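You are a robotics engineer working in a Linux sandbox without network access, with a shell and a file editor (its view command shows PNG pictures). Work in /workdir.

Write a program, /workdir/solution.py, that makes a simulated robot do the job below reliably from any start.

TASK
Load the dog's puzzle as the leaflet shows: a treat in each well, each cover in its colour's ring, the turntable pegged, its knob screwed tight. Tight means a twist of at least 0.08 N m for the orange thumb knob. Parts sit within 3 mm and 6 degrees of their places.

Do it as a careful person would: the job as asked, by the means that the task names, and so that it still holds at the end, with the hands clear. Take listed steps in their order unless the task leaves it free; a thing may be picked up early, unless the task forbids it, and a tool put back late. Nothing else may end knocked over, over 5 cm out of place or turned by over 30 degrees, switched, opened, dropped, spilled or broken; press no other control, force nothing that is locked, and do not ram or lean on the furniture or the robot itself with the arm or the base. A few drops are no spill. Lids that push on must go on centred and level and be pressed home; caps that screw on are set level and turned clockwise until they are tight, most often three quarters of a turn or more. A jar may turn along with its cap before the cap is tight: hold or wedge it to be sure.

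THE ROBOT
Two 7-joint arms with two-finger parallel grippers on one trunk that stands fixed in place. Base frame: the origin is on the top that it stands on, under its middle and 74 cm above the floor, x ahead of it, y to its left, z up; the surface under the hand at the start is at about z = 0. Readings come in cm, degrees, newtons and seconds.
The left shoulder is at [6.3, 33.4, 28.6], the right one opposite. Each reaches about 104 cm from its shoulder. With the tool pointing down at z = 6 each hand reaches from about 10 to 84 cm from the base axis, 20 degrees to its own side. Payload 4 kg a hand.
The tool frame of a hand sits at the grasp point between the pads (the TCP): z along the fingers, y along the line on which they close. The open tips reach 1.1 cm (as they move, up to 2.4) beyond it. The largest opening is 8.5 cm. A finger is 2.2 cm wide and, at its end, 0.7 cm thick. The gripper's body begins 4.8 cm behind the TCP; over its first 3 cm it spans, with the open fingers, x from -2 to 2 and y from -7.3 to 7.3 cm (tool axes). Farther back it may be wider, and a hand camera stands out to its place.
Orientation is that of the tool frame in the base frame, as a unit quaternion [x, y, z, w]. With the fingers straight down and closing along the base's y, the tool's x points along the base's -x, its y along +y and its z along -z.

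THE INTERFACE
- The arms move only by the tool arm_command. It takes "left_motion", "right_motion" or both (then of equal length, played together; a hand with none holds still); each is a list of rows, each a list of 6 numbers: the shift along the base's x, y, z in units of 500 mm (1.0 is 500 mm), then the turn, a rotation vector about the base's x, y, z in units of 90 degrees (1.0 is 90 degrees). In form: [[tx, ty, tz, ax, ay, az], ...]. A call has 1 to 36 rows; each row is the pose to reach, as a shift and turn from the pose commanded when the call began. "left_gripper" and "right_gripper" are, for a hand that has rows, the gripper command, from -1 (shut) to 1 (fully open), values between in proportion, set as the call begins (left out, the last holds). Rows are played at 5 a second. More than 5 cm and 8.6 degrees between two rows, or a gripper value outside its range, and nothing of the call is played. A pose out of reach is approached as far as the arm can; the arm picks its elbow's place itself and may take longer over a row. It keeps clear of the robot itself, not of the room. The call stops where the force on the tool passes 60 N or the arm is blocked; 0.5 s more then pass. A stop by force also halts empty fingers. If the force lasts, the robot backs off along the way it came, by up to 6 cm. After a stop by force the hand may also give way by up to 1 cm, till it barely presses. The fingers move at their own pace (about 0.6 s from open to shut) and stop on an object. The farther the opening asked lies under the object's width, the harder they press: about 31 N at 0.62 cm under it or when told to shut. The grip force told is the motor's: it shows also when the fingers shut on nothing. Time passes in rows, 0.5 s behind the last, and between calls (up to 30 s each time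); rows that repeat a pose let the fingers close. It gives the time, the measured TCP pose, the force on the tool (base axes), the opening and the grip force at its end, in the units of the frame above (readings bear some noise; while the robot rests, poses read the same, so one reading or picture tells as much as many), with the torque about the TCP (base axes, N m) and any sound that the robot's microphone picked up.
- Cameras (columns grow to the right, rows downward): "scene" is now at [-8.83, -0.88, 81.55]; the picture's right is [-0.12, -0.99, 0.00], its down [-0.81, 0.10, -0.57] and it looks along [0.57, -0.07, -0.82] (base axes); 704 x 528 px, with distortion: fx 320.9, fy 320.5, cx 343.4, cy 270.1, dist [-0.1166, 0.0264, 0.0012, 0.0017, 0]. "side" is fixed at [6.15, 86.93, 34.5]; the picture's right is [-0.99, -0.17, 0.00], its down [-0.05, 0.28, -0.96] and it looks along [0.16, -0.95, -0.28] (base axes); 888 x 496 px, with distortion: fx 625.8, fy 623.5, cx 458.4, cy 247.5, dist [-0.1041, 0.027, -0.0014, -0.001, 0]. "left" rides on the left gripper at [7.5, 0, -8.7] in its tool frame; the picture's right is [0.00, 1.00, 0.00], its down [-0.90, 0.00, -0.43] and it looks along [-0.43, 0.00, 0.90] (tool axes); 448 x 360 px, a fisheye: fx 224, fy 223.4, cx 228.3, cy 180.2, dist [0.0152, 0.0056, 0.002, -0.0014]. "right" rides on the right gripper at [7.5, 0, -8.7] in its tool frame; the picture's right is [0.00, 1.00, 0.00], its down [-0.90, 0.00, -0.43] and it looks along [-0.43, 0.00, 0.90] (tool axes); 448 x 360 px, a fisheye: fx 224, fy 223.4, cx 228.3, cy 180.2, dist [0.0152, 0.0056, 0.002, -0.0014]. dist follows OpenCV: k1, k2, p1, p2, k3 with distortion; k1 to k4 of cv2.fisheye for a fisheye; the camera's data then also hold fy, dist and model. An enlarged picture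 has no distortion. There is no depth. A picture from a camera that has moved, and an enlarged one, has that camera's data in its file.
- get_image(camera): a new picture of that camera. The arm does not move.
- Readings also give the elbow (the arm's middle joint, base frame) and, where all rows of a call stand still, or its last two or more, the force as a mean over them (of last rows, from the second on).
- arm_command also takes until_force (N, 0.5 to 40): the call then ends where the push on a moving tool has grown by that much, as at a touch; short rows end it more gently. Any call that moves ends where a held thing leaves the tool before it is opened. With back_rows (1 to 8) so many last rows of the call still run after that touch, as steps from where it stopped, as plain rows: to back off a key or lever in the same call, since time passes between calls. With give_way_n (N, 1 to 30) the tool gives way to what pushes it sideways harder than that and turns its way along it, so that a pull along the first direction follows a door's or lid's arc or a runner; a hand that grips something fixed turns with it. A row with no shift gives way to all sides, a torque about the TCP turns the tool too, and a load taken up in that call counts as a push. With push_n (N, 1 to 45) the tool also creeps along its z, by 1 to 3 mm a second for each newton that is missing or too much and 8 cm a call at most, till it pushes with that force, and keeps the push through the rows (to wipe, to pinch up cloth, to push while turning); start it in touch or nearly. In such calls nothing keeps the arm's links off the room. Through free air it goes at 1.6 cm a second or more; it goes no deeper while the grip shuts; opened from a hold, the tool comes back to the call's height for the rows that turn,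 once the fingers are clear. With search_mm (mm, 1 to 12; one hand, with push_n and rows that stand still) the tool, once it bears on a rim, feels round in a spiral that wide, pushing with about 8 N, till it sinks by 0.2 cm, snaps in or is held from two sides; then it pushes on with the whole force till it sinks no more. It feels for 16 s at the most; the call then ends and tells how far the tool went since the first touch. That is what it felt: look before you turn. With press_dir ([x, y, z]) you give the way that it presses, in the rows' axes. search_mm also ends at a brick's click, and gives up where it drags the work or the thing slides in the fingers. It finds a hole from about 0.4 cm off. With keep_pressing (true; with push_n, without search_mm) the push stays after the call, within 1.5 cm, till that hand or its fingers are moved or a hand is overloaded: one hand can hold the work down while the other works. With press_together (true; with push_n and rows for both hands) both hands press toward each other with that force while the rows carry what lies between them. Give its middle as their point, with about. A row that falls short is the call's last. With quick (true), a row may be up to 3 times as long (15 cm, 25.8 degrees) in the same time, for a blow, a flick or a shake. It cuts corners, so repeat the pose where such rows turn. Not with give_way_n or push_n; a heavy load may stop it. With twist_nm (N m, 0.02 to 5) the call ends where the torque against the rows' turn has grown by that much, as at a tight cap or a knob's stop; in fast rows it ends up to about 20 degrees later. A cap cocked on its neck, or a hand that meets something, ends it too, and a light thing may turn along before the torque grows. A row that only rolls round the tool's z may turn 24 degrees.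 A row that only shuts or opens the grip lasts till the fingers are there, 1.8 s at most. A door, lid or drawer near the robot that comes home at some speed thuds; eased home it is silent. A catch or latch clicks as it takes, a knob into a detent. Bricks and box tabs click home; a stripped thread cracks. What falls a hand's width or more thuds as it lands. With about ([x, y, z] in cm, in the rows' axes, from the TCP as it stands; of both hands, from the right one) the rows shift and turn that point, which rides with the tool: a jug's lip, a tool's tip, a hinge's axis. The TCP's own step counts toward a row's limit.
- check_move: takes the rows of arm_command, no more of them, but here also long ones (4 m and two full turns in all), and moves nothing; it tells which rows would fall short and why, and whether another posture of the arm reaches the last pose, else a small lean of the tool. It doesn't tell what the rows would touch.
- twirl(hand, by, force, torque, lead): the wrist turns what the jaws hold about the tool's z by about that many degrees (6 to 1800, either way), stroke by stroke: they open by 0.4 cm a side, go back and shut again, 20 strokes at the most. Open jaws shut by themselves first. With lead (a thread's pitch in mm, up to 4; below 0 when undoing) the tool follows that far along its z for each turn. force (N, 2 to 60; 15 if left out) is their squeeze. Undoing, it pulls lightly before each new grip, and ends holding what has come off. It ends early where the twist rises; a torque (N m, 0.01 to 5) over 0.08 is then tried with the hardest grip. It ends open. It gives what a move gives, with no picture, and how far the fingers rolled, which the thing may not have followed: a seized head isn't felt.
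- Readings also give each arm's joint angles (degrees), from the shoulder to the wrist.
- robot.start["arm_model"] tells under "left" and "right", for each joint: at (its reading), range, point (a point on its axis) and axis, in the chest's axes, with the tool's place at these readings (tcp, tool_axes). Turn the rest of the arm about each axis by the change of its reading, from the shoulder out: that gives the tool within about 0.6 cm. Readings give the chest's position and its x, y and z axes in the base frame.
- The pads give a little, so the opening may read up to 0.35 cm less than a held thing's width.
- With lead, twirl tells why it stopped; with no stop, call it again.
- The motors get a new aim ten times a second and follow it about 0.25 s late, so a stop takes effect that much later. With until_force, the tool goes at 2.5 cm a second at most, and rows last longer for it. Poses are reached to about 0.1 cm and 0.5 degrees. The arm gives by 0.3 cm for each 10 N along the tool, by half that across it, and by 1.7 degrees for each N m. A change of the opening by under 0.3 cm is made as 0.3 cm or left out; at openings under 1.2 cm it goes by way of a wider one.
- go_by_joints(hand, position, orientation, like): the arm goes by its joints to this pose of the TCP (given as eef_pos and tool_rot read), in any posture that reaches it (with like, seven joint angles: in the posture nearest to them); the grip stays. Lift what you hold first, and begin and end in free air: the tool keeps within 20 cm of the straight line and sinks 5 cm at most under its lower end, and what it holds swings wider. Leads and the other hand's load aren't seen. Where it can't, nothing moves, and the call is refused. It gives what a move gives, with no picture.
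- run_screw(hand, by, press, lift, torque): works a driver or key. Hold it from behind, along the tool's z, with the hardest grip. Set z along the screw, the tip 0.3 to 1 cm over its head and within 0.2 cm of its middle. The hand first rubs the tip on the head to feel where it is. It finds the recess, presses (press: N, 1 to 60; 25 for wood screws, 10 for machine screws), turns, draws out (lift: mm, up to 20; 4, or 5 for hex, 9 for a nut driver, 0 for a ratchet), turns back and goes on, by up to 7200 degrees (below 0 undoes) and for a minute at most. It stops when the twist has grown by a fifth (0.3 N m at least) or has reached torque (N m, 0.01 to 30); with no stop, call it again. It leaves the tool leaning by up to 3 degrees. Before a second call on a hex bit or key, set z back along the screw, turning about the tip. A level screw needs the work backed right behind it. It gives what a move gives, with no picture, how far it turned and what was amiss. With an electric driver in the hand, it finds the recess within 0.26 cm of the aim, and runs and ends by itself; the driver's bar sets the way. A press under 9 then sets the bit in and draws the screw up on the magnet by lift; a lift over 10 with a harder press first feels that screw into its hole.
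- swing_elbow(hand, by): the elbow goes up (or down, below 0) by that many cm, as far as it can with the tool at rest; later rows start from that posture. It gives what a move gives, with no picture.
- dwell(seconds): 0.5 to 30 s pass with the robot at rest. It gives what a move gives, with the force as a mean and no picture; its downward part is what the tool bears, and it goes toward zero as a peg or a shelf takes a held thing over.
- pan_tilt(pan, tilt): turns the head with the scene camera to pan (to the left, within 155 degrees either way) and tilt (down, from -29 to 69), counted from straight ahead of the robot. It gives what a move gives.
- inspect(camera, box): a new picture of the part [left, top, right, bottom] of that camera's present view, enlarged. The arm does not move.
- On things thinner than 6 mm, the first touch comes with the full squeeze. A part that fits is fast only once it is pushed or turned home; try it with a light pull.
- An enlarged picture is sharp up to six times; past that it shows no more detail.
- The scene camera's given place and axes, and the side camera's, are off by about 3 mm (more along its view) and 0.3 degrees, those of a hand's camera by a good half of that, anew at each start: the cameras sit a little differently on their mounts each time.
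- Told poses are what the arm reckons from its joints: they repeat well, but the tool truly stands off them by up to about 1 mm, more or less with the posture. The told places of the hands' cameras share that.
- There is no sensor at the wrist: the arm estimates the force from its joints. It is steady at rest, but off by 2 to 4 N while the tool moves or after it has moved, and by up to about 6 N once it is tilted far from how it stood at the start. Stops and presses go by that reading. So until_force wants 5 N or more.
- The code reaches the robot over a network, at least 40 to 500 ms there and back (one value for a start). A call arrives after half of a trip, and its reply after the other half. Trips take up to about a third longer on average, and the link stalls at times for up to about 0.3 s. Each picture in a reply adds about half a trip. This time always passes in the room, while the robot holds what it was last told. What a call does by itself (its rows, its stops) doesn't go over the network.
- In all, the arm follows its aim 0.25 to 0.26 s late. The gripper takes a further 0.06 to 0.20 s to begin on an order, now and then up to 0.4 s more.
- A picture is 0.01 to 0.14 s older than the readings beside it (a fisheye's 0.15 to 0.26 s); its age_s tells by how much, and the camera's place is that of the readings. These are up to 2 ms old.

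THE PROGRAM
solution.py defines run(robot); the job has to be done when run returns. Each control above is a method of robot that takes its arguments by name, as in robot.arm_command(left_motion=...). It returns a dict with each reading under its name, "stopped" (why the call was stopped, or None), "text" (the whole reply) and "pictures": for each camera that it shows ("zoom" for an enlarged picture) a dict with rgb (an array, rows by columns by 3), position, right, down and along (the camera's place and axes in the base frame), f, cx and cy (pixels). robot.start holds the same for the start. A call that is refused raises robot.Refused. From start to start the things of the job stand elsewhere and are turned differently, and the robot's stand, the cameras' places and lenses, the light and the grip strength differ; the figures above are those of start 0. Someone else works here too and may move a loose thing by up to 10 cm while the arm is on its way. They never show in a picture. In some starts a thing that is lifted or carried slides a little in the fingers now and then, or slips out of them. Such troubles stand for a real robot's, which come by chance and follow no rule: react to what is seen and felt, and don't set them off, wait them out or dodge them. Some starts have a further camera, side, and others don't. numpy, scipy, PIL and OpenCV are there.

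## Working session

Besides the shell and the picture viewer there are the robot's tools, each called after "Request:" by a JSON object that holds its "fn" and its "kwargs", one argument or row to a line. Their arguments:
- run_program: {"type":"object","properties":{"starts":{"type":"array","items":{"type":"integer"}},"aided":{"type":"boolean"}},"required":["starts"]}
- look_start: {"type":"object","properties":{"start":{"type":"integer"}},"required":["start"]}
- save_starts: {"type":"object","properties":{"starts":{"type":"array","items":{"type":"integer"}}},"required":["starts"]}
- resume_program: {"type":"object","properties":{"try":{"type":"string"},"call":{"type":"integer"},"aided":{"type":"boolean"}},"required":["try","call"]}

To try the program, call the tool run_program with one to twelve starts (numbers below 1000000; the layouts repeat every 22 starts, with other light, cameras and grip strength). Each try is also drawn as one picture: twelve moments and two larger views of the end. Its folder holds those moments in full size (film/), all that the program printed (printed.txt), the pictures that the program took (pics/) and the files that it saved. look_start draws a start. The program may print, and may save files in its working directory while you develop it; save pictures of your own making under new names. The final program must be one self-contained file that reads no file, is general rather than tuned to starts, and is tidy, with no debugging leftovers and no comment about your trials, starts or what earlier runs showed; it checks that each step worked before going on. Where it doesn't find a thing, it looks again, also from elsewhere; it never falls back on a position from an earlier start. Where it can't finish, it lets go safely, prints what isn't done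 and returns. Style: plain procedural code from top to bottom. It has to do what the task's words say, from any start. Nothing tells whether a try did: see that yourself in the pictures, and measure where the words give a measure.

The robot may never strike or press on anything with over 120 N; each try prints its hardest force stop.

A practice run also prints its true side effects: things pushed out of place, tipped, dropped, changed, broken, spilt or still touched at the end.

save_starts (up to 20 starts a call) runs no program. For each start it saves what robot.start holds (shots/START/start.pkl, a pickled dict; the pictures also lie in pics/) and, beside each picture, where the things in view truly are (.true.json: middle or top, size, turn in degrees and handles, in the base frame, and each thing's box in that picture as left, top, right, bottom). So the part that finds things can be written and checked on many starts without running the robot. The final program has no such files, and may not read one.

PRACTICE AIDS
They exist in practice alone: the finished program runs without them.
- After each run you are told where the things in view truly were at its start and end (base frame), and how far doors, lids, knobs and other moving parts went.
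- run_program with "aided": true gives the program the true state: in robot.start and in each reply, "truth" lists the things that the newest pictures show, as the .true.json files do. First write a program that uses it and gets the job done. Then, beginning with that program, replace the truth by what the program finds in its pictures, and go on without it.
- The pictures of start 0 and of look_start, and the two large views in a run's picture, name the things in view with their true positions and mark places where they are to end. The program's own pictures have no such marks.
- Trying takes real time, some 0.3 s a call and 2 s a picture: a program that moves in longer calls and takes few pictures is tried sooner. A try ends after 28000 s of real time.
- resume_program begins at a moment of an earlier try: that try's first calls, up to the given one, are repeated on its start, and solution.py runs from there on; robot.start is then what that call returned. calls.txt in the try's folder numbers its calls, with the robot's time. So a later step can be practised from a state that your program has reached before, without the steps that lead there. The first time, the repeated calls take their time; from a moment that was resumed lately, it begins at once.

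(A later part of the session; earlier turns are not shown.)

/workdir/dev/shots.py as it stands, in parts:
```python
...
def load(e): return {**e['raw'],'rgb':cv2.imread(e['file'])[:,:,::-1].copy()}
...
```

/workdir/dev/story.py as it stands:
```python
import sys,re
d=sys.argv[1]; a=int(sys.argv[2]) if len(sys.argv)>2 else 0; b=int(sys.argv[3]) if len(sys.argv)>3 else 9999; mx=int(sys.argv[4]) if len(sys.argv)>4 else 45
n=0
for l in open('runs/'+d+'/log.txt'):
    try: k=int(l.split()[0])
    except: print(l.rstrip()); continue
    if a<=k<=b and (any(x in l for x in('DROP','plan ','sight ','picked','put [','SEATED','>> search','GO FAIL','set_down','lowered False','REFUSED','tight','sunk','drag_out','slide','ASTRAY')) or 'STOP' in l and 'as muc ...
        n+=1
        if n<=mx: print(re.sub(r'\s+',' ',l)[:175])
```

```bash
cd /workdir && python3 dev/story.py 016_start40 0 9999 400 | grep -v -E "picked|sight|>> search|ASTRAY|put \[False|twi" | cut -c1-135 | head -90
```

```text
 47 96.7 plan treat <24.80 -14.67 0.40 y9.9 l0.0> -> [right <25.02 -14.63 3.63 y9.9 l8.0> None] 
 66 124.5 !! DROP treat at <26.67 -12.85 12.86 y9.9 l8.0> f 0.06 
 94 144.9 plan treat <31.75 -20.91 0.40 y35.0 l0.0> -> [left <31.75 -20.91 3.55 y-55.0 l0.0> None] 
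129 202.6 put [True <-0.04 -0.01 -3.19 y89.9 l0.1>] 
135 209.1 sunk [-4.50 0.00] <-0.02 0.00 0.00 y2.5 l0.0> ERR [-0.09, -0.1, -0.05] yaw -1.2 tilt 0 
135 209.1 plan treat <26.86 -10.70 0.40 y13.8 l0.0> -> [left <26.64 -10.76 3.63 y13.8 l8.0> None] 
168 253.2 put [True <-0.31 -0.08 -3.25 y-0.1 l8.2>] 
174 259.8 sunk [2.25 3.90] <-0.00 -0.10 0.00 y-1.1 l0.0> ERR [-0.08, -0.1, -0.05] yaw 1.0 tilt 0 
174 259.8 plan treat <29.14 -10.91 0.40 y22.3 l0.0> -> [left <29.35 -10.83 3.63 y22.3 l8.0> None] 
211 307.4 put [True <0.26 -0.00 -3.24 y0.0 l8.0>] 
217 315.5 sunk [12.30 4.60] <-0.06 0.02 0.00 y-1.2 l0.0> ERR [-0.01, -0.08, -0.05] yaw 2.0 tilt 0 
217 315.5 plan treat <26.11 -19.89 0.40 y28.9 l0.0> -> [right <26.30 -19.78 3.63 y28.9 l8.0> None] 
250 365.7 put [True <0.29 -0.10 -3.21 y0.1 l8.1>] 
256 372.5 sunk [12.30 -4.60] <-0.00 -0.02 0.00 y-1.8 l0.0> ERR [0.06, 0.05, -0.05] yaw -1.0 tilt 0 
256 372.5 plan treat <30.69 -15.84 0.40 y2.8 l0.0> -> [right <30.68 -15.62 3.63 y92.8 l8.0> None] 
290 416.7 put [True <0.12 -0.09 -3.30 y-90.3 l7.9>] 
296 423.7 sunk [18.50 0.00] <0.08 -0.10 0.00 y-1.7 l0.0> ERR [0.15, 0.05, -0.05] yaw 1.0 tilt 0 
296 423.7 plan turntable <21.72 42.93 0.00 y86.8 l0.0> -> [right <21.69 42.49 3.28 y86.8 l16.0> None] 
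315 458.3 !! DROP turntable at <39.91 17.44 12.38 y170.8 l13.2> f 0.89 
338 483.0 plan turntable <43.29 16.40 2.01 y179.0 l17.2> -> [right <44.22 16.43 5.07 y42.6 l17.2> None] 
360 529.6 put [True <0.00 -0.03 -3.22 y135.2 l0.2>] 
365 534.5 SEATED turntable <-0.00 0.09 0.00 y0.5 l0.0> ERR [-0.0, 0.11, 0.02] yaw -1.4 tilt 0 
365 534.5 plan peg <16.54 28.82 0.00 y-0.0 l0.0> -> [right <17.20 28.82 5.55 y-0.0 l24.0> None] 
387 565.3 !! DROP peg at <22.36 27.05 15.30 y-18.4 l24.0> f 0.32 
407 585.4 plan peg <21.89 27.36 1.10 y72.1 l90.0> -> [left <23.57 32.57 2.66 y72.1 l50.0> None] 
424 615.2 !! REFUSED go_by_joints it found no way there; nothing moved 
425 617.3 !! REFUSED go_by_joints it found no way there; nothing moved 
425 617.3 !! GO FAILED left <31.85 19.38 14.97 y-118.0 l40.0> 
436 641.6 put [True <-2.25 -0.02 -5.10 y-0.4 l40.0>] 
441 646.2 SEATED peg <-0.01 -4.46 -1.70 y-0.0 l0.0> ERR [-0.08, -0.01, 0.0] yaw -75.6 tilt 0 
441 646.2 plan knob <47.36 56.39 0.00 y-0.0 l0.0> -> [left <47.36 56.39 3.10 y135.0 l0.0> None] 
463 679.4 !! DROP knob at <44.27 26.57 12.80 y92.1 l0.5> f 0.58 
464 685.1 !! DROP tilted <44.32 26.65 16.83 y92.0 l60.2> 
483 704.7 plan knob <47.34 24.29 1.80 y-0.0 l180.0> -> [right <46.35 24.56 3.08 y-15.0 l40.0> <17.90 -3.50 1.60 y180.0 l90.0>] 
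500 737.9 >> set_down right knob <0.02 -0.01 -1.57 y11.3 l140.1> [<17.90 -3.50 1.60 y180.0 l90.0>] 
503 744.6 !! DROP knob at <30.53 -0.64 5.54 y3.0 l29.7> f 0.63 
504 749.1 !! DROP tilted <30.53 -0.67 9.51 y2.9 l43.2> 
525 774.3 plan knob <29.69 -1.35 1.60 y-89.0 l90.0> -> [left <29.74 -4.44 3.26 y-89.0 l42.0> <42.50 -12.00 0.00 y-0.0 l0.0>] 
533 793.4 plan knob <29.92 -2.59 1.60 y88.7 l90.0> -> [left <30.36 0.23 3.29 y88.7 l29.8> <42.50 -12.00 0.00 y-0.0 l0.0>] 
549 818.9 >> set_down left knob <-1.77 -0.00 -2.75 y-6.7 l63.7> [<42.50 -12.00 0.00 y-0.0 l0.0>] 
572 859.1 plan knob <42.18 -12.29 1.80 y-0.0 l180.0> -> [None None None] 
572 859.1 >> drag_out knob <42.18 -12.29 1.80 y-0.0 l180.0> 
590 889.3 >> slide left <42.15 -12.21 4.20 y-45.0 l0.0> <40.38 -13.97 4.20 y-45.0 l0.0> 
616 922.6 plan knob <40.59 -13.91 1.80 y-0.0 l180.0> -> [left <39.86 -14.33 3.13 y-150.0 l32.0> <17.90 -3.50 1.60 y180.0 l90.0>] 
639 961.2 >> set_down left knob <-0.02 -0.00 -1.56 y154.2 l147.8> [<17.90 -3.50 1.60 y180.0 l90.0>] 
661 1002.1 plan knob <15.95 -3.86 1.60 y-1.6 l90.0> -> [left <18.93 -3.95 3.32 y-1.6 l34.0> <42.50 -12.00 0.00 y-0.0 l0.0>] 
682 1036.3 >> set_down left knob <-1.48 0.00 -3.15 y0.0 l56.0> [<42.50 -12.00 0.00 y-0.0 l0.0>] 
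705 1078.2 plan knob <42.14 -12.31 1.80 y-0.0 l180.0> -> [left <41.30 -12.31 3.13 y180.0 l32.0> <17.90 -3.50 1.60 y180.0 l90.0>] 
723 1112.0 >> set_down left knob <-0.01 -0.00 -1.53 y-179.8 l148.4> [<17.90 -3.50 1.60 y180.0 l90.0>] 
745 1152.9 plan knob <15.92 -3.97 1.60 y0.5 l90.0> -> [left <19.10 -4.20 3.11 y-179.5 l51.6> <46.50 1.50 0.00 y-0.0 l0.0>] 
757 1182.8 >> set_down left knob <0.85 0.00 -3.41 y168.5 l40.1> [<46.50 1.50 0.00 y-0.0 l0.0>] 
778 1218.4 plan knob <46.28 1.09 1.80 y-0.0 l180.0> -> [left <46.50 1.91 3.13 y75.0 l32.0> <41.60 -12.00 1.60 y-0.0 l90.0>] 
792 1246.4 >> set_down left knob <-0.01 0.00 -1.57 y-72.5 l148.1> [<41.60 -12.00 1.60 y-0.0 l90.0>] 
816 1289.8 plan knob <41.09 -12.60 1.60 y0.3 l90.0> -> [left <43.92 -12.59 3.34 y0.3 l26.0> <42.50 -12.00 0.00 y-0.0 l0.0>] 
842 1330.1 >> set_down left knob <-1.78 0.01 -2.79 y-0.2 l64.0> [<42.50 -12.00 0.00 y-0.0 l0.0>] 
865 1369.7 plan knob <42.09 -12.32 0.00 y-0.0 l0.0> -> [left <42.09 -12.32 3.10 y30.0 l0.0> None] 
896 1418.6 put [True <0.07 -0.04 -3.04 y-30.4 l0.4>] 
909 1621.6 tight True 
913 1624.6 SEATED knob <-0.03 -0.07 2.17 y0.0 l0.0> ERR [-0.02, -0.06, 0.8] yaw 134.0 tilt 0 
913 1624.6 plan green cover <37.18 -2.46 0.00 y-0.0 l0.0> -> [right <37.18 -2.46 3.40 y45.0 l0.0> None] 
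933 1658.8 !! DROP green cover at <18.18 11.71 12.84 y70.6 l0.3> f 0.82 
934 1663.2 !! DROP tilted <18.16 11.73 16.83 y70.5 l55.1> 
953 1683.0 plan green cover <13.94 13.34 5.93 y169.0 l102.0> -> [None None None] 
953 1683.0 >> drag_out green cover <13.94 13.34 5.93 y169.0 l102.0> 
960 1697.9 plan green cover <12.46 13.67 3.20 y-0.0 l0.0> -> [right <12.46 13.67 6.60 y105.0 l0.0> None] 
967 1710.2 plan green cover <14.09 13.48 5.93 y170.3 l102.0> -> [None None None] 
967 1710.2 >> drag_out green cover <14.09 13.48 5.93 y170.3 l102.0> 
986 1732.2 >> slide right <14.36 13.07 9.95 y133.1 l4.8> <16.86 13.07 9.95 y133.1 l4.8> 
1012 1766.3 plan green cover <11.02 12.89 6.90 y-0.0 l180.0> -> [left <11.86 12.05 6.69 y-45.0 l48.0> <27.69 -1.50 2.73 y-0.0 l102.0>] 
1034 1802.2 >> set_down left green cover <-0.94 0.01 -0.75 y33.5 l132.0> [<27.69 -1.50 2.73 y-0.0 l102.0>] 
1054 1836.9 plan green cover <29.41 -1.88 0.00 y-0.0 l0.0> -> [right <29.41 -1.88 3.40 y45.0 l0.0> None] 
1061 1851.2 plan green cover <27.76 -1.56 2.73 y-0.6 l102.0> -> [right <31.24 -1.60 3.84 y-0.6 l46.0> None] 
1091 1900.4 put [True <-1.65 -0.05 -3.29 y-0.2 l56.1>] 
1096 1905.4 SEATED green cover <18.44 -0.11 -0.70 y0.0 l0.0> ERR [-0.05, 0.02, -0.05] yaw -7.3 tilt 0 
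1096 1905.4 plan yellow cover <37.51 32.76 0.00 y-0.0 l0.0> -> [right <37.62 32.56 3.48 y120.0 l8.0> None] 
1115 1935.8 !! DROP yellow cover at <35.26 32.52 13.25 y124.8 l7.8> f 0.15 
1133 1956.7 plan yellow cover <45.50 34.77 3.70 y-0.0 l180.0> -> [right <44.90 34.17 3.63 y45.0 l32.0> <46.50 -0.31 2.73 y90.0 l102.0>]
1154 1992.0 >> set_down right yellow cover <0.67 0.00 -0.42 y-40.3 l147.9> [<46.50 -0.31 2.73 y90.0 l102.0>] 
1174 2026.9 plan yellow cover <45.52 -0.66 2.73 y89.4 l102.0> -> [left <45.90 2.80 3.79 y-93.8 l48.2> None] 
1197 2063.9 !! REFUSED go_by_joints it found no way there; nothing moved 
1198 2066.0 !! REFUSED go_by_joints it found no way there; nothing moved 
1199 2069.0 !! REFUSED go_by_joints it found no way there; nothing moved 
1199 2069.0 !! GO FAILED left <20.00 18.94 12.69 y46.3 l55.9> 
1199 2069.0 !! REFUSED go_by_joints it found no way there; nothing moved 
1200 2070.9 !! REFUSED go_by_joints it found no way there; nothing moved 
1201 2072.5 !! REFUSED go_by_joints it found no way there; nothing moved 
1201 2072.5 !! GO FAILED left <20.00 18.94 12.69 y46.3 l55.9> 
1201 2072.5 !! REFUSED go_by_joints it found no way there; nothing moved 
1202 2074.3 !! REFUSED go_by_joints it found no way there; nothing moved 
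1203 2075.8 !! REFUSED go_by_joints it found no way there; nothing moved 
```

```bash
cd /workdir && sleep 400; ls runs/016*/calls.pkl | wc -l; python3 dev/story.py 016_start27 640 860 400 | grep -v -E "picked|ASTRAY|put \[False|twi" | cut -c1-150 | head -40; awk '$1>=750 && $1<=766' runs/016_start27/log.txt | grep -E "fit knob" | awk '$NF>0.4' | cut -c1-100
```

```text
6
641 783.0 sight knob <52.93 -23.54 0.00 y-0.0 l0.0> ERR [-0.07, -0.04, 0.0] yaw 111.0 tilt 0 
645 786.4 sight knob <52.94 -23.52 0.00 y-0.0 l0.0> ERR [-0.06, -0.02, 0.0] yaw 111.0 tilt 0 
653 795.6 >> set_down right knob <-0.03 0.00 -3.11 y30.1 l0.4> [<53.00 -23.50 0.00 y-0.0 l0.0>] 
657 812.5 >> search knob 
674 823.5 plan knob <52.57 -23.73 0.00 y-0.0 l0.0> -> [right <52.57 -23.73 3.10 y75.0 l0.0> <53.00 -23.50 0.00 y-0.0 l0.0>] 
679 837.2 sight knob <53.01 -23.47 0.00 y-0.0 l0.0> ERR [0.01, -0.07, 0.0] yaw 6.0 tilt 0 
685 842.1 sight knob <52.99 -23.48 0.00 y-0.0 l0.0> ERR [-0.01, -0.08, 0.0] yaw 6.0 tilt 0 
689 848.0 >> set_down right knob <0.00 -0.00 -3.14 y-74.6 l0.3> [<53.00 -23.50 0.00 y-0.0 l0.0>] 
693 867.0 >> search knob 
710 878.8 plan knob <61.43 55.82 -0.07 y-1.0 l23.8> -> [left <62.29 55.56 3.10 y-14.8 l7.8> <53.00 -23.50 0.00 y-0.0 l0.0>] 
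715 891.5 sight knob None 
715 891.5 >> search knob 
732 902.4 plan knob <52.81 -23.68 0.00 y-0.0 l0.0> -> [right <52.81 -23.68 3.10 y-75.0 l0.0> <53.00 -23.50 0.00 y-0.0 l0.0>] 
737 916.5 sight knob <52.99 -23.50 0.00 y-0.0 l0.0> ERR [-0.01, 0.0, 0.0] yaw 156.0 tilt 0 
741 919.9 sight knob <52.99 -23.49 0.00 y-0.0 l0.0> ERR [-0.01, 0.01, 0.0] yaw 156.0 tilt 0 
745 925.5 >> set_down right knob <0.02 0.00 -3.14 y75.0 l0.0> [<53.00 -23.50 0.00 y-0.0 l0.0>] 
749 946.0 >> search knob 
766 958.7 plan knob <61.80 56.54 -0.28 y-0.7 l22.7> -> [left <62.49 56.53 2.96 y151.5 l5.9> <53.00 -23.50 0.00 y-0.0 l0.0>] 
768 966.3 . go_ l [62.99 50.32 28.20] w 5.64 F [0.70 0.60 1.40] [-20, 40, 1, 53, -7, 85, -105] STOP stopped (left hand): the force on the tool passed 
776 977.3 sight knob None 
777 980.4 >> search knob 
800 1015.9 plan knob <66.84 53.31 1.60 y157.5 l90.0> -> [left <64.09 54.45 3.32 y157.5 l34.0> <53.00 -23.50 0.00 y-0.0 l0.0>] 
806 1026.1 sight knob <63.42 48.61 1.60 y-4.0 l90.0> ERR [11.31, 72.04, 0.7] yaw -27.0 tilt 0 
806 1026.1 plan knob <63.42 48.61 1.60 y-4.0 l90.0> -> [None None None] 
806 1026.1 >> drag_out knob <63.42 48.61 1.60 y-4.0 l90.0> 
808 1028.5 . go_ l [64.05 49.95 13.40] w 2.97 F [-14.10 -5.00 12.60] [-26, 45, 3, 76, -29, 58, -86] STOP stopped (left hand): the held thing left the 
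814 1036.7 sight knob None 
814 1036.7 >> search knob 
833 1048.3 plan knob <53.63 -23.37 0.00 y-0.0 l0.0> -> [right <53.63 -23.37 3.10 y105.0 l0.0> None] 
838 1060.8 sight knob <53.08 -23.44 0.00 y-0.0 l0.0> ERR [0.08, 0.06, 0.0] yaw -23.0 tilt 0 
846 1067.2 sight knob <53.06 -23.50 0.00 y-0.0 l0.0> ERR [0.06, -0.0, 0.0] yaw -23.0 tilt 0 
762  958.7    fit knob 1 <61.91 56.16 0.00 y-0.0 l0.0> share 0.52
762  958.7    fit knob 1 <60.84 57.37 1.60 y-34.4 l90.0> share 0.47
762  958.7    fit knob 1 <61.29 55.68 1.60 y92.4 l90.0> share 0.44
762  958.7    fit knob 1 <60.51 56.31 1.60 y23.5 l90.0> share 0.47
762  958.7    fit knob 1 <61.82 55.74 1.60 y115.9 l90.0> share 0.41
762  958.7    fit knob 1 <61.73 55.70 1.60 y118.3 l90.0> share 0.42
762  958.7    fit knob 1 <62.16 56.25 1.60 y144.0 l90.0> share 0.42
762  958.7    fit knob 1 <61.15 57.37 1.60 y-84.6 l90.0> share 0.45
762  958.7    fit knob 1 <60.90 57.25 1.60 y-63.9 l90.0> share 0.45
762  958.7    fit knob 1 <61.05 57.32 1.60 y-62.9 l90.0> share 0.42
762  958.7    fit knob 1 <60.99 57.31 1.60 y-60.9 l90.0> share 0.45
762  958.7    fit knob 1 <61.99 56.49 -0.29 y-0.2 l14.9> share 0.64
762  958.7    fit knob 1 <61.80 56.54 -0.28 y-0.7 l22.7> share 0.76
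762  958.7    fit knob 1 <61.99 56.49 -0.29 y-0.2 l14.9> share 0.64
762  958.7    fit knob 1 <61.80 56.54 -0.28 y-0.7 l22.7> share 0.76
764  958.7    fit knob 1 <52.83 -23.64 0.00 y-0.0 l0.0> share 0.91
765  958.7    fit knob 1 <52.95 -23.62 0.00 y-0.0 l0.0> share 0.92
```

View /workdir/runs/016_start27/film.png

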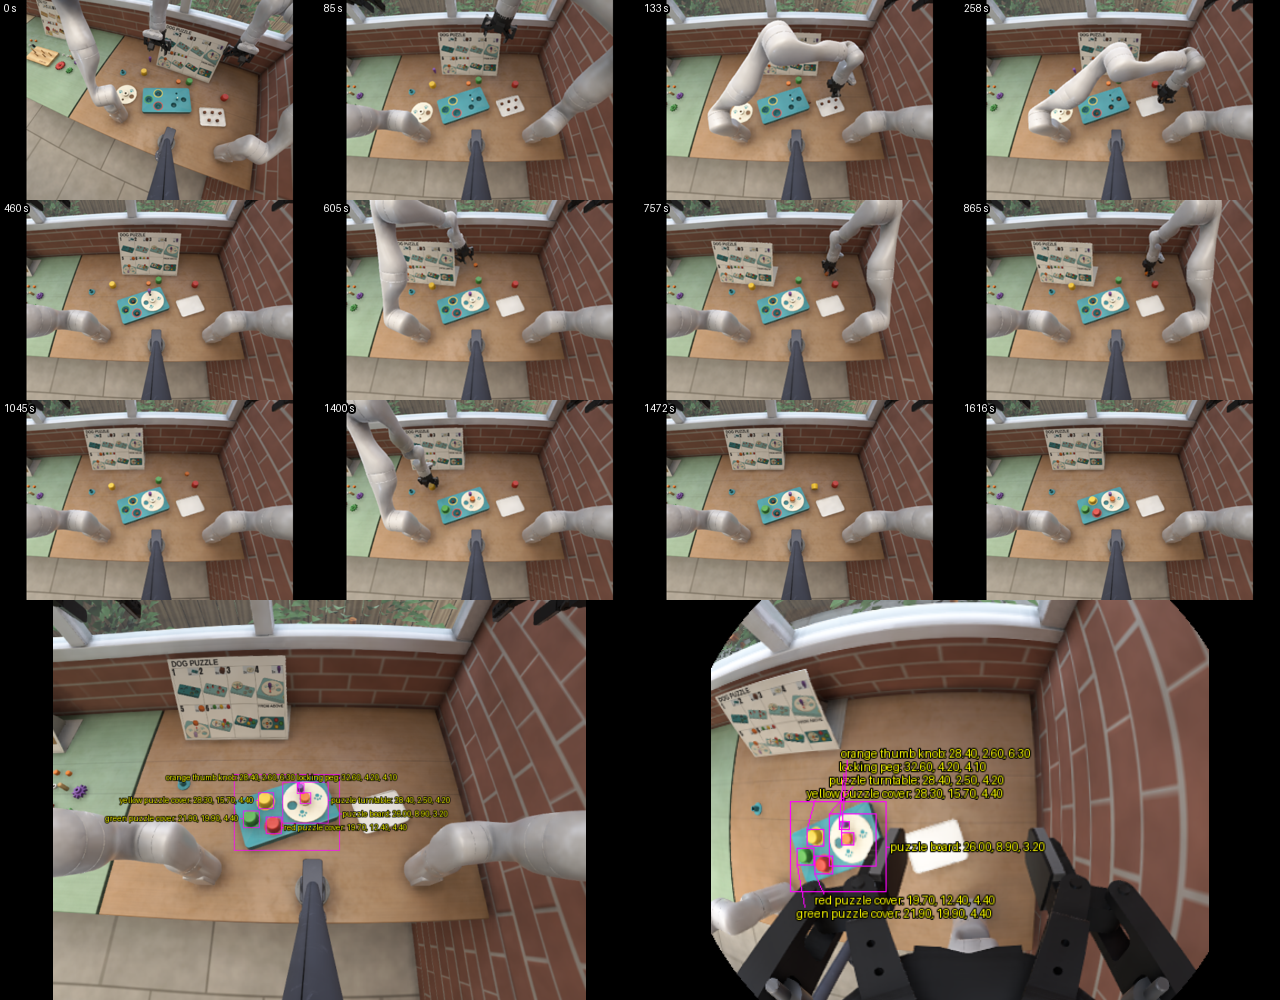

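```bash
cd /workdir && grep "survey leaflet" runs/016_start27/log.txt | sed -E 's/ +/ /g' | tr '\n' ';' | cut -c1-1500; echo; python3 dev/story.py 016_start27 400 660 400 | grep -v -E "picked|ASTRAY|twi" | cut -c1-150 | head -50; python3 - <<'E'
import pickle
s,rec=pickle.load(open('/workdir/runs/016_start27/rec.pkl','rb'))
last=None
for i,(n,k,r) in enumerate(rec):
    if not isinstance(r,str):
        for t in r.get('truth') or []:
            if t['name']=='leaflet' and (t['centre'],t['yaw'])!=last: last=(t['centre'],t['yaw']); print(i,r.get('time'),last)
E
```

```text
 26 27.0 survey leaflet <53.25 5.67 0.00 y-2.2 l0.0>; 91 121.7 survey leaflet <53.25 5.67 0.00 y-2.3 l0.0>;306 361.7 survey leaflet <53.25 5.67 0.00 y-2.3 l0.0>;393 462.7 survey leaflet <53.25 5.67 0.00 y-2.2 l0.0>;465 546.5 survey leaflet <53.25 5.67 0.00 y-2.2 l0.0>;521 615.8 survey leaflet <23.36 -11.09 0.00 y-1.6 l0.0>;565 671.6 survey leaflet <23.25 -11.12 0.00 y-1.6 l0.0>;598 719.7 survey leaflet <23.21 -11.08 0.00 y-1.5 l0.0>;636 770.8 survey leaflet <23.21 -11.13 0.00 y-1.4 l0.0>;674 823.5 survey leaflet <23.24 -11.10 0.00 y-1.3 l0.0>;710 878.8 survey leaflet <23.26 -11.08 0.00 y-1.4 l0.0>;732 902.4 survey leaflet <23.26 -11.10 0.00 y-1.4 l0.0>;766 958.7 survey leaflet <23.23 -11.15 0.00 y-1.4 l0.0>;793 994.1 survey leaflet <23.28 -11.10 0.00 y-1.4 l0.0>;833 1048.3 survey leaflet <58.83 24.19 0.00 y-0.6 l0.0>;919 1331.0 survey leaflet <58.82 24.26 0.00 y-0.7 l0.0>;1000 1424.8 survey leaflet <58.83 24.25 0.00 y-0.7 l0.0>;1032 1474.8 survey leaflet <58.83 24.23 0.00 y-0.6 l0.0>;1108 1579.6 survey leaflet <58.83 24.23 0.00 y-0.6 l0.0>;

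406 477.2 sight peg <33.58 4.60 3.87 y-0.0 l0.0> ERR [-0.02, -0.0, -0.03] yaw -168.0 tilt 0 
423 498.8 put [True <-0.00 -0.03 -5.44 y-45.2 l0.5>] 
428 502.6 SEATED peg <-0.07 -4.49 -1.70 y-0.0 l0.0> ERR [-0.03, 0.07, 0.0] yaw -17.2 tilt 0 
428 502.6 plan knob <44.48 5.92 0.00 y-0.0 l0.0> -> [right <44.48 5.92 3.10 y120.0 l0.0> None] 
433 512.4 sight knob <43.90 5.86 0.00 y-0.0 l0.0> ERR [0.1, 0.06, 0.0] yaw -5.0 tilt 0 
437 515.8 sight knob <43.89 5.82 0.00 y-0.0 l0.0> ERR [0.09, 0.02, 0.0] yaw -5.0 tilt 0 
442 523.8 !! DROP knob at <33.42 4.41 12.75 y143.9 l0.4> f 0.67 
445 530.3 !! DROP tilted <33.42 4.43 16.72 y144.0 l60.5> 
447 533.1 put [False <0.03 0.00 -3.13 y-120.3 l0.3>] 
448 534.4 >> search knob 
465 546.5 plan knob <66.49 -45.06 0.00 y-0.0 l0.0> -> [right <66.49 -45.06 3.10 y90.0 l0.0> None] 
471 557.6 sight knob <65.72 -45.35 1.60 y134.1 l90.0> ERR [0.09, -0.1, 0.0] yaw 89.1 tilt 90 
472 559.3 plan knob <65.72 -45.35 1.60 y134.1 l90.0> -> [left <63.51 -43.07 3.16 y-45.9 l50.0> <44.00 12.50 0.00 y-0.0 l0.0>] 
480 576.3 sight knob <65.55 -45.24 1.60 y134.5 l90.0> ERR [-0.08, 0.01, 0.0] yaw 89.5 tilt 90 
485 580.5 sight knob <65.59 -45.21 1.60 y134.7 l90.0> ERR [-0.05, 0.03, 0.0] yaw 89.7 tilt 90 
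498 594.1 >> set_down left knob <0.89 0.01 -3.44 y-179.7 l39.7> [<44.00 12.50 0.00 y-0.0 l0.0>] 
501 599.2 !! DROP knob at <61.35 1.23 4.82 y24.0 l17.2> f 0.59 
501 599.2 !! DROP tilted <61.35 1.23 4.82 y24.0 l17.2> 
505 605.0 >> search knob 
521 615.8 plan knob <61.21 0.45 0.00 y-0.0 l0.0> -> [right <61.21 0.45 3.10 y30.0 l0.0> <53.00 -23.50 0.00 y-0.0 l0.0>] 
526 629.2 sight knob <61.55 0.68 0.00 y-0.0 l0.0> ERR [0.05, -0.02, 0.0] yaw -115.0 tilt 0 
532 634.2 sight knob <61.56 0.71 0.00 y-0.0 l0.0> ERR [0.06, 0.01, 0.0] yaw -115.0 tilt 0 
545 647.1 >> set_down right knob <0.01 -0.00 -3.03 y-29.5 l0.5> [<53.00 -23.50 0.00 y-0.0 l0.0>] 
549 661.3 >> search knob 
565 671.6 plan knob <52.55 -23.83 0.00 y-0.0 l0.0> -> [right <52.55 -23.83 3.10 y-0.0 l0.0> <53.00 -23.50 0.00 y-0.0 l0.0>] 
570 683.6 sight knob <53.00 -23.57 0.00 y-0.0 l0.0> ERR [-0.0, -0.07, 0.0] yaw -40.0 tilt 0 
574 687.1 sight knob <52.97 -23.57 0.00 y-0.0 l0.0> ERR [-0.03, -0.07, 0.0] yaw -40.0 tilt 0 
578 692.7 >> set_down right knob <0.02 0.00 -3.11 y-0.3 l0.5> [<53.00 -23.50 0.00 y-0.0 l0.0>] 
582 707.9 >> search knob 
598 719.7 plan knob <52.62 -23.79 0.00 y-0.0 l0.0> -> [right <52.62 -23.79 3.10 y30.0 l0.0> <53.00 -23.50 0.00 y-0.0 l0.0>] 
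603 732.0 sight knob <53.05 -23.55 0.00 y-0.0 l0.0> ERR [0.05, -0.05, 0.0] yaw 35.0 tilt 0 
611 738.7 sight knob <53.07 -23.52 0.00 y-0.0 l0.0> ERR [0.07, -0.02, 0.0] yaw 35.0 tilt 0 
616 745.3 >> set_down right knob <0.00 -0.00 -3.13 y-30.4 l0.1> [<53.00 -23.50 0.00 y-0.0 l0.0>] 
620 760.5 >> search knob 
636 770.8 plan knob <52.53 -23.81 0.00 y-0.0 l0.0> -> [right <52.53 -23.81 3.10 y-30.0 l0.0> <53.00 -23.50 0.00 y-0.0 l0.0>] 
641 783.0 sight knob <52.93 -23.54 0.00 y-0.0 l0.0> ERR [-0.07, -0.04, 0.0] yaw 111.0 tilt 0 
645 786.4 sight knob <52.94 -23.52 0.00 y-0.0 l0.0> ERR [-0.06, -0.02, 0.0] yaw 111.0 tilt 0 
653 795.6 >> set_down right knob <-0.03 0.00 -3.11 y30.1 l0.4> [<53.00 -23.50 0.00 y-0.0 l0.0>] 
657 812.5 >> search knob 
0 2.0 ([61.6, 5.1, 13.3], -92.0)
499 598.1 ([57.0, 29.8, 13.3], -89.0)
500 599.2 ([57.6, 31.2, 13.3], -87.0)
501 600.5 ([55.7, 34.8, 13.3], -91.0)
503 603.3 ([55.7, 34.9, 13.3], -91.0)
504 605.0 ([53.5, 35.4, 13.3], -96.0)
522 628.2 ([53.4, 36.7, 13.3], -96.0)
711 890.5 ([53.8, 37.5, 13.9], -98.0)
767 971.7 ([55.0, 38.7, 13.3], -98.0)
770 976.3 ([60.5, 38.2, 13.3], -111.0)
801 1025.0 ([63.5, 35.9, 13.3], -101.0)
802 1026.1 ([63.6, 35.9, 13.3], -101.0)
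807 1030.7 ([68.5, 30.8, 14.2], -91.0)
808 1032.2 ([67.0, 30.7, 13.3], -91.0)
810 1035.6 ([67.5, 30.7, 13.6], -91.0)
885 1295.1 ([67.1, 30.7, 13.3], -91.0)
```

```bash
cd /workdir && ls && wc -l src/*.py && ls runs | tail -15 && ls runs/016*/calls.pkl
```

```text
backup
dev
pics
runs
shots
solution.py
src
start0
  131 src/1_shapes.py
  201 src/2_vision.py
  305 src/3_plan.py
   98 src/4_move.py
  324 src/5_find.py
  345 src/6_job.py
 1404 total
014_start17
014_start2
014_start21
014_start9
015_start17
016_start23
016_start25
016_start26
016_start27
016_start28
016_start29
016_start32
016_start35
016_start39
016_start40
runs/016_start25/calls.pkl
runs/016_start26/calls.pkl
runs/016_start27/calls.pkl
runs/016_start28/calls.pkl
runs/016_start29/calls.pkl
runs/016_start32/calls.pkl
```

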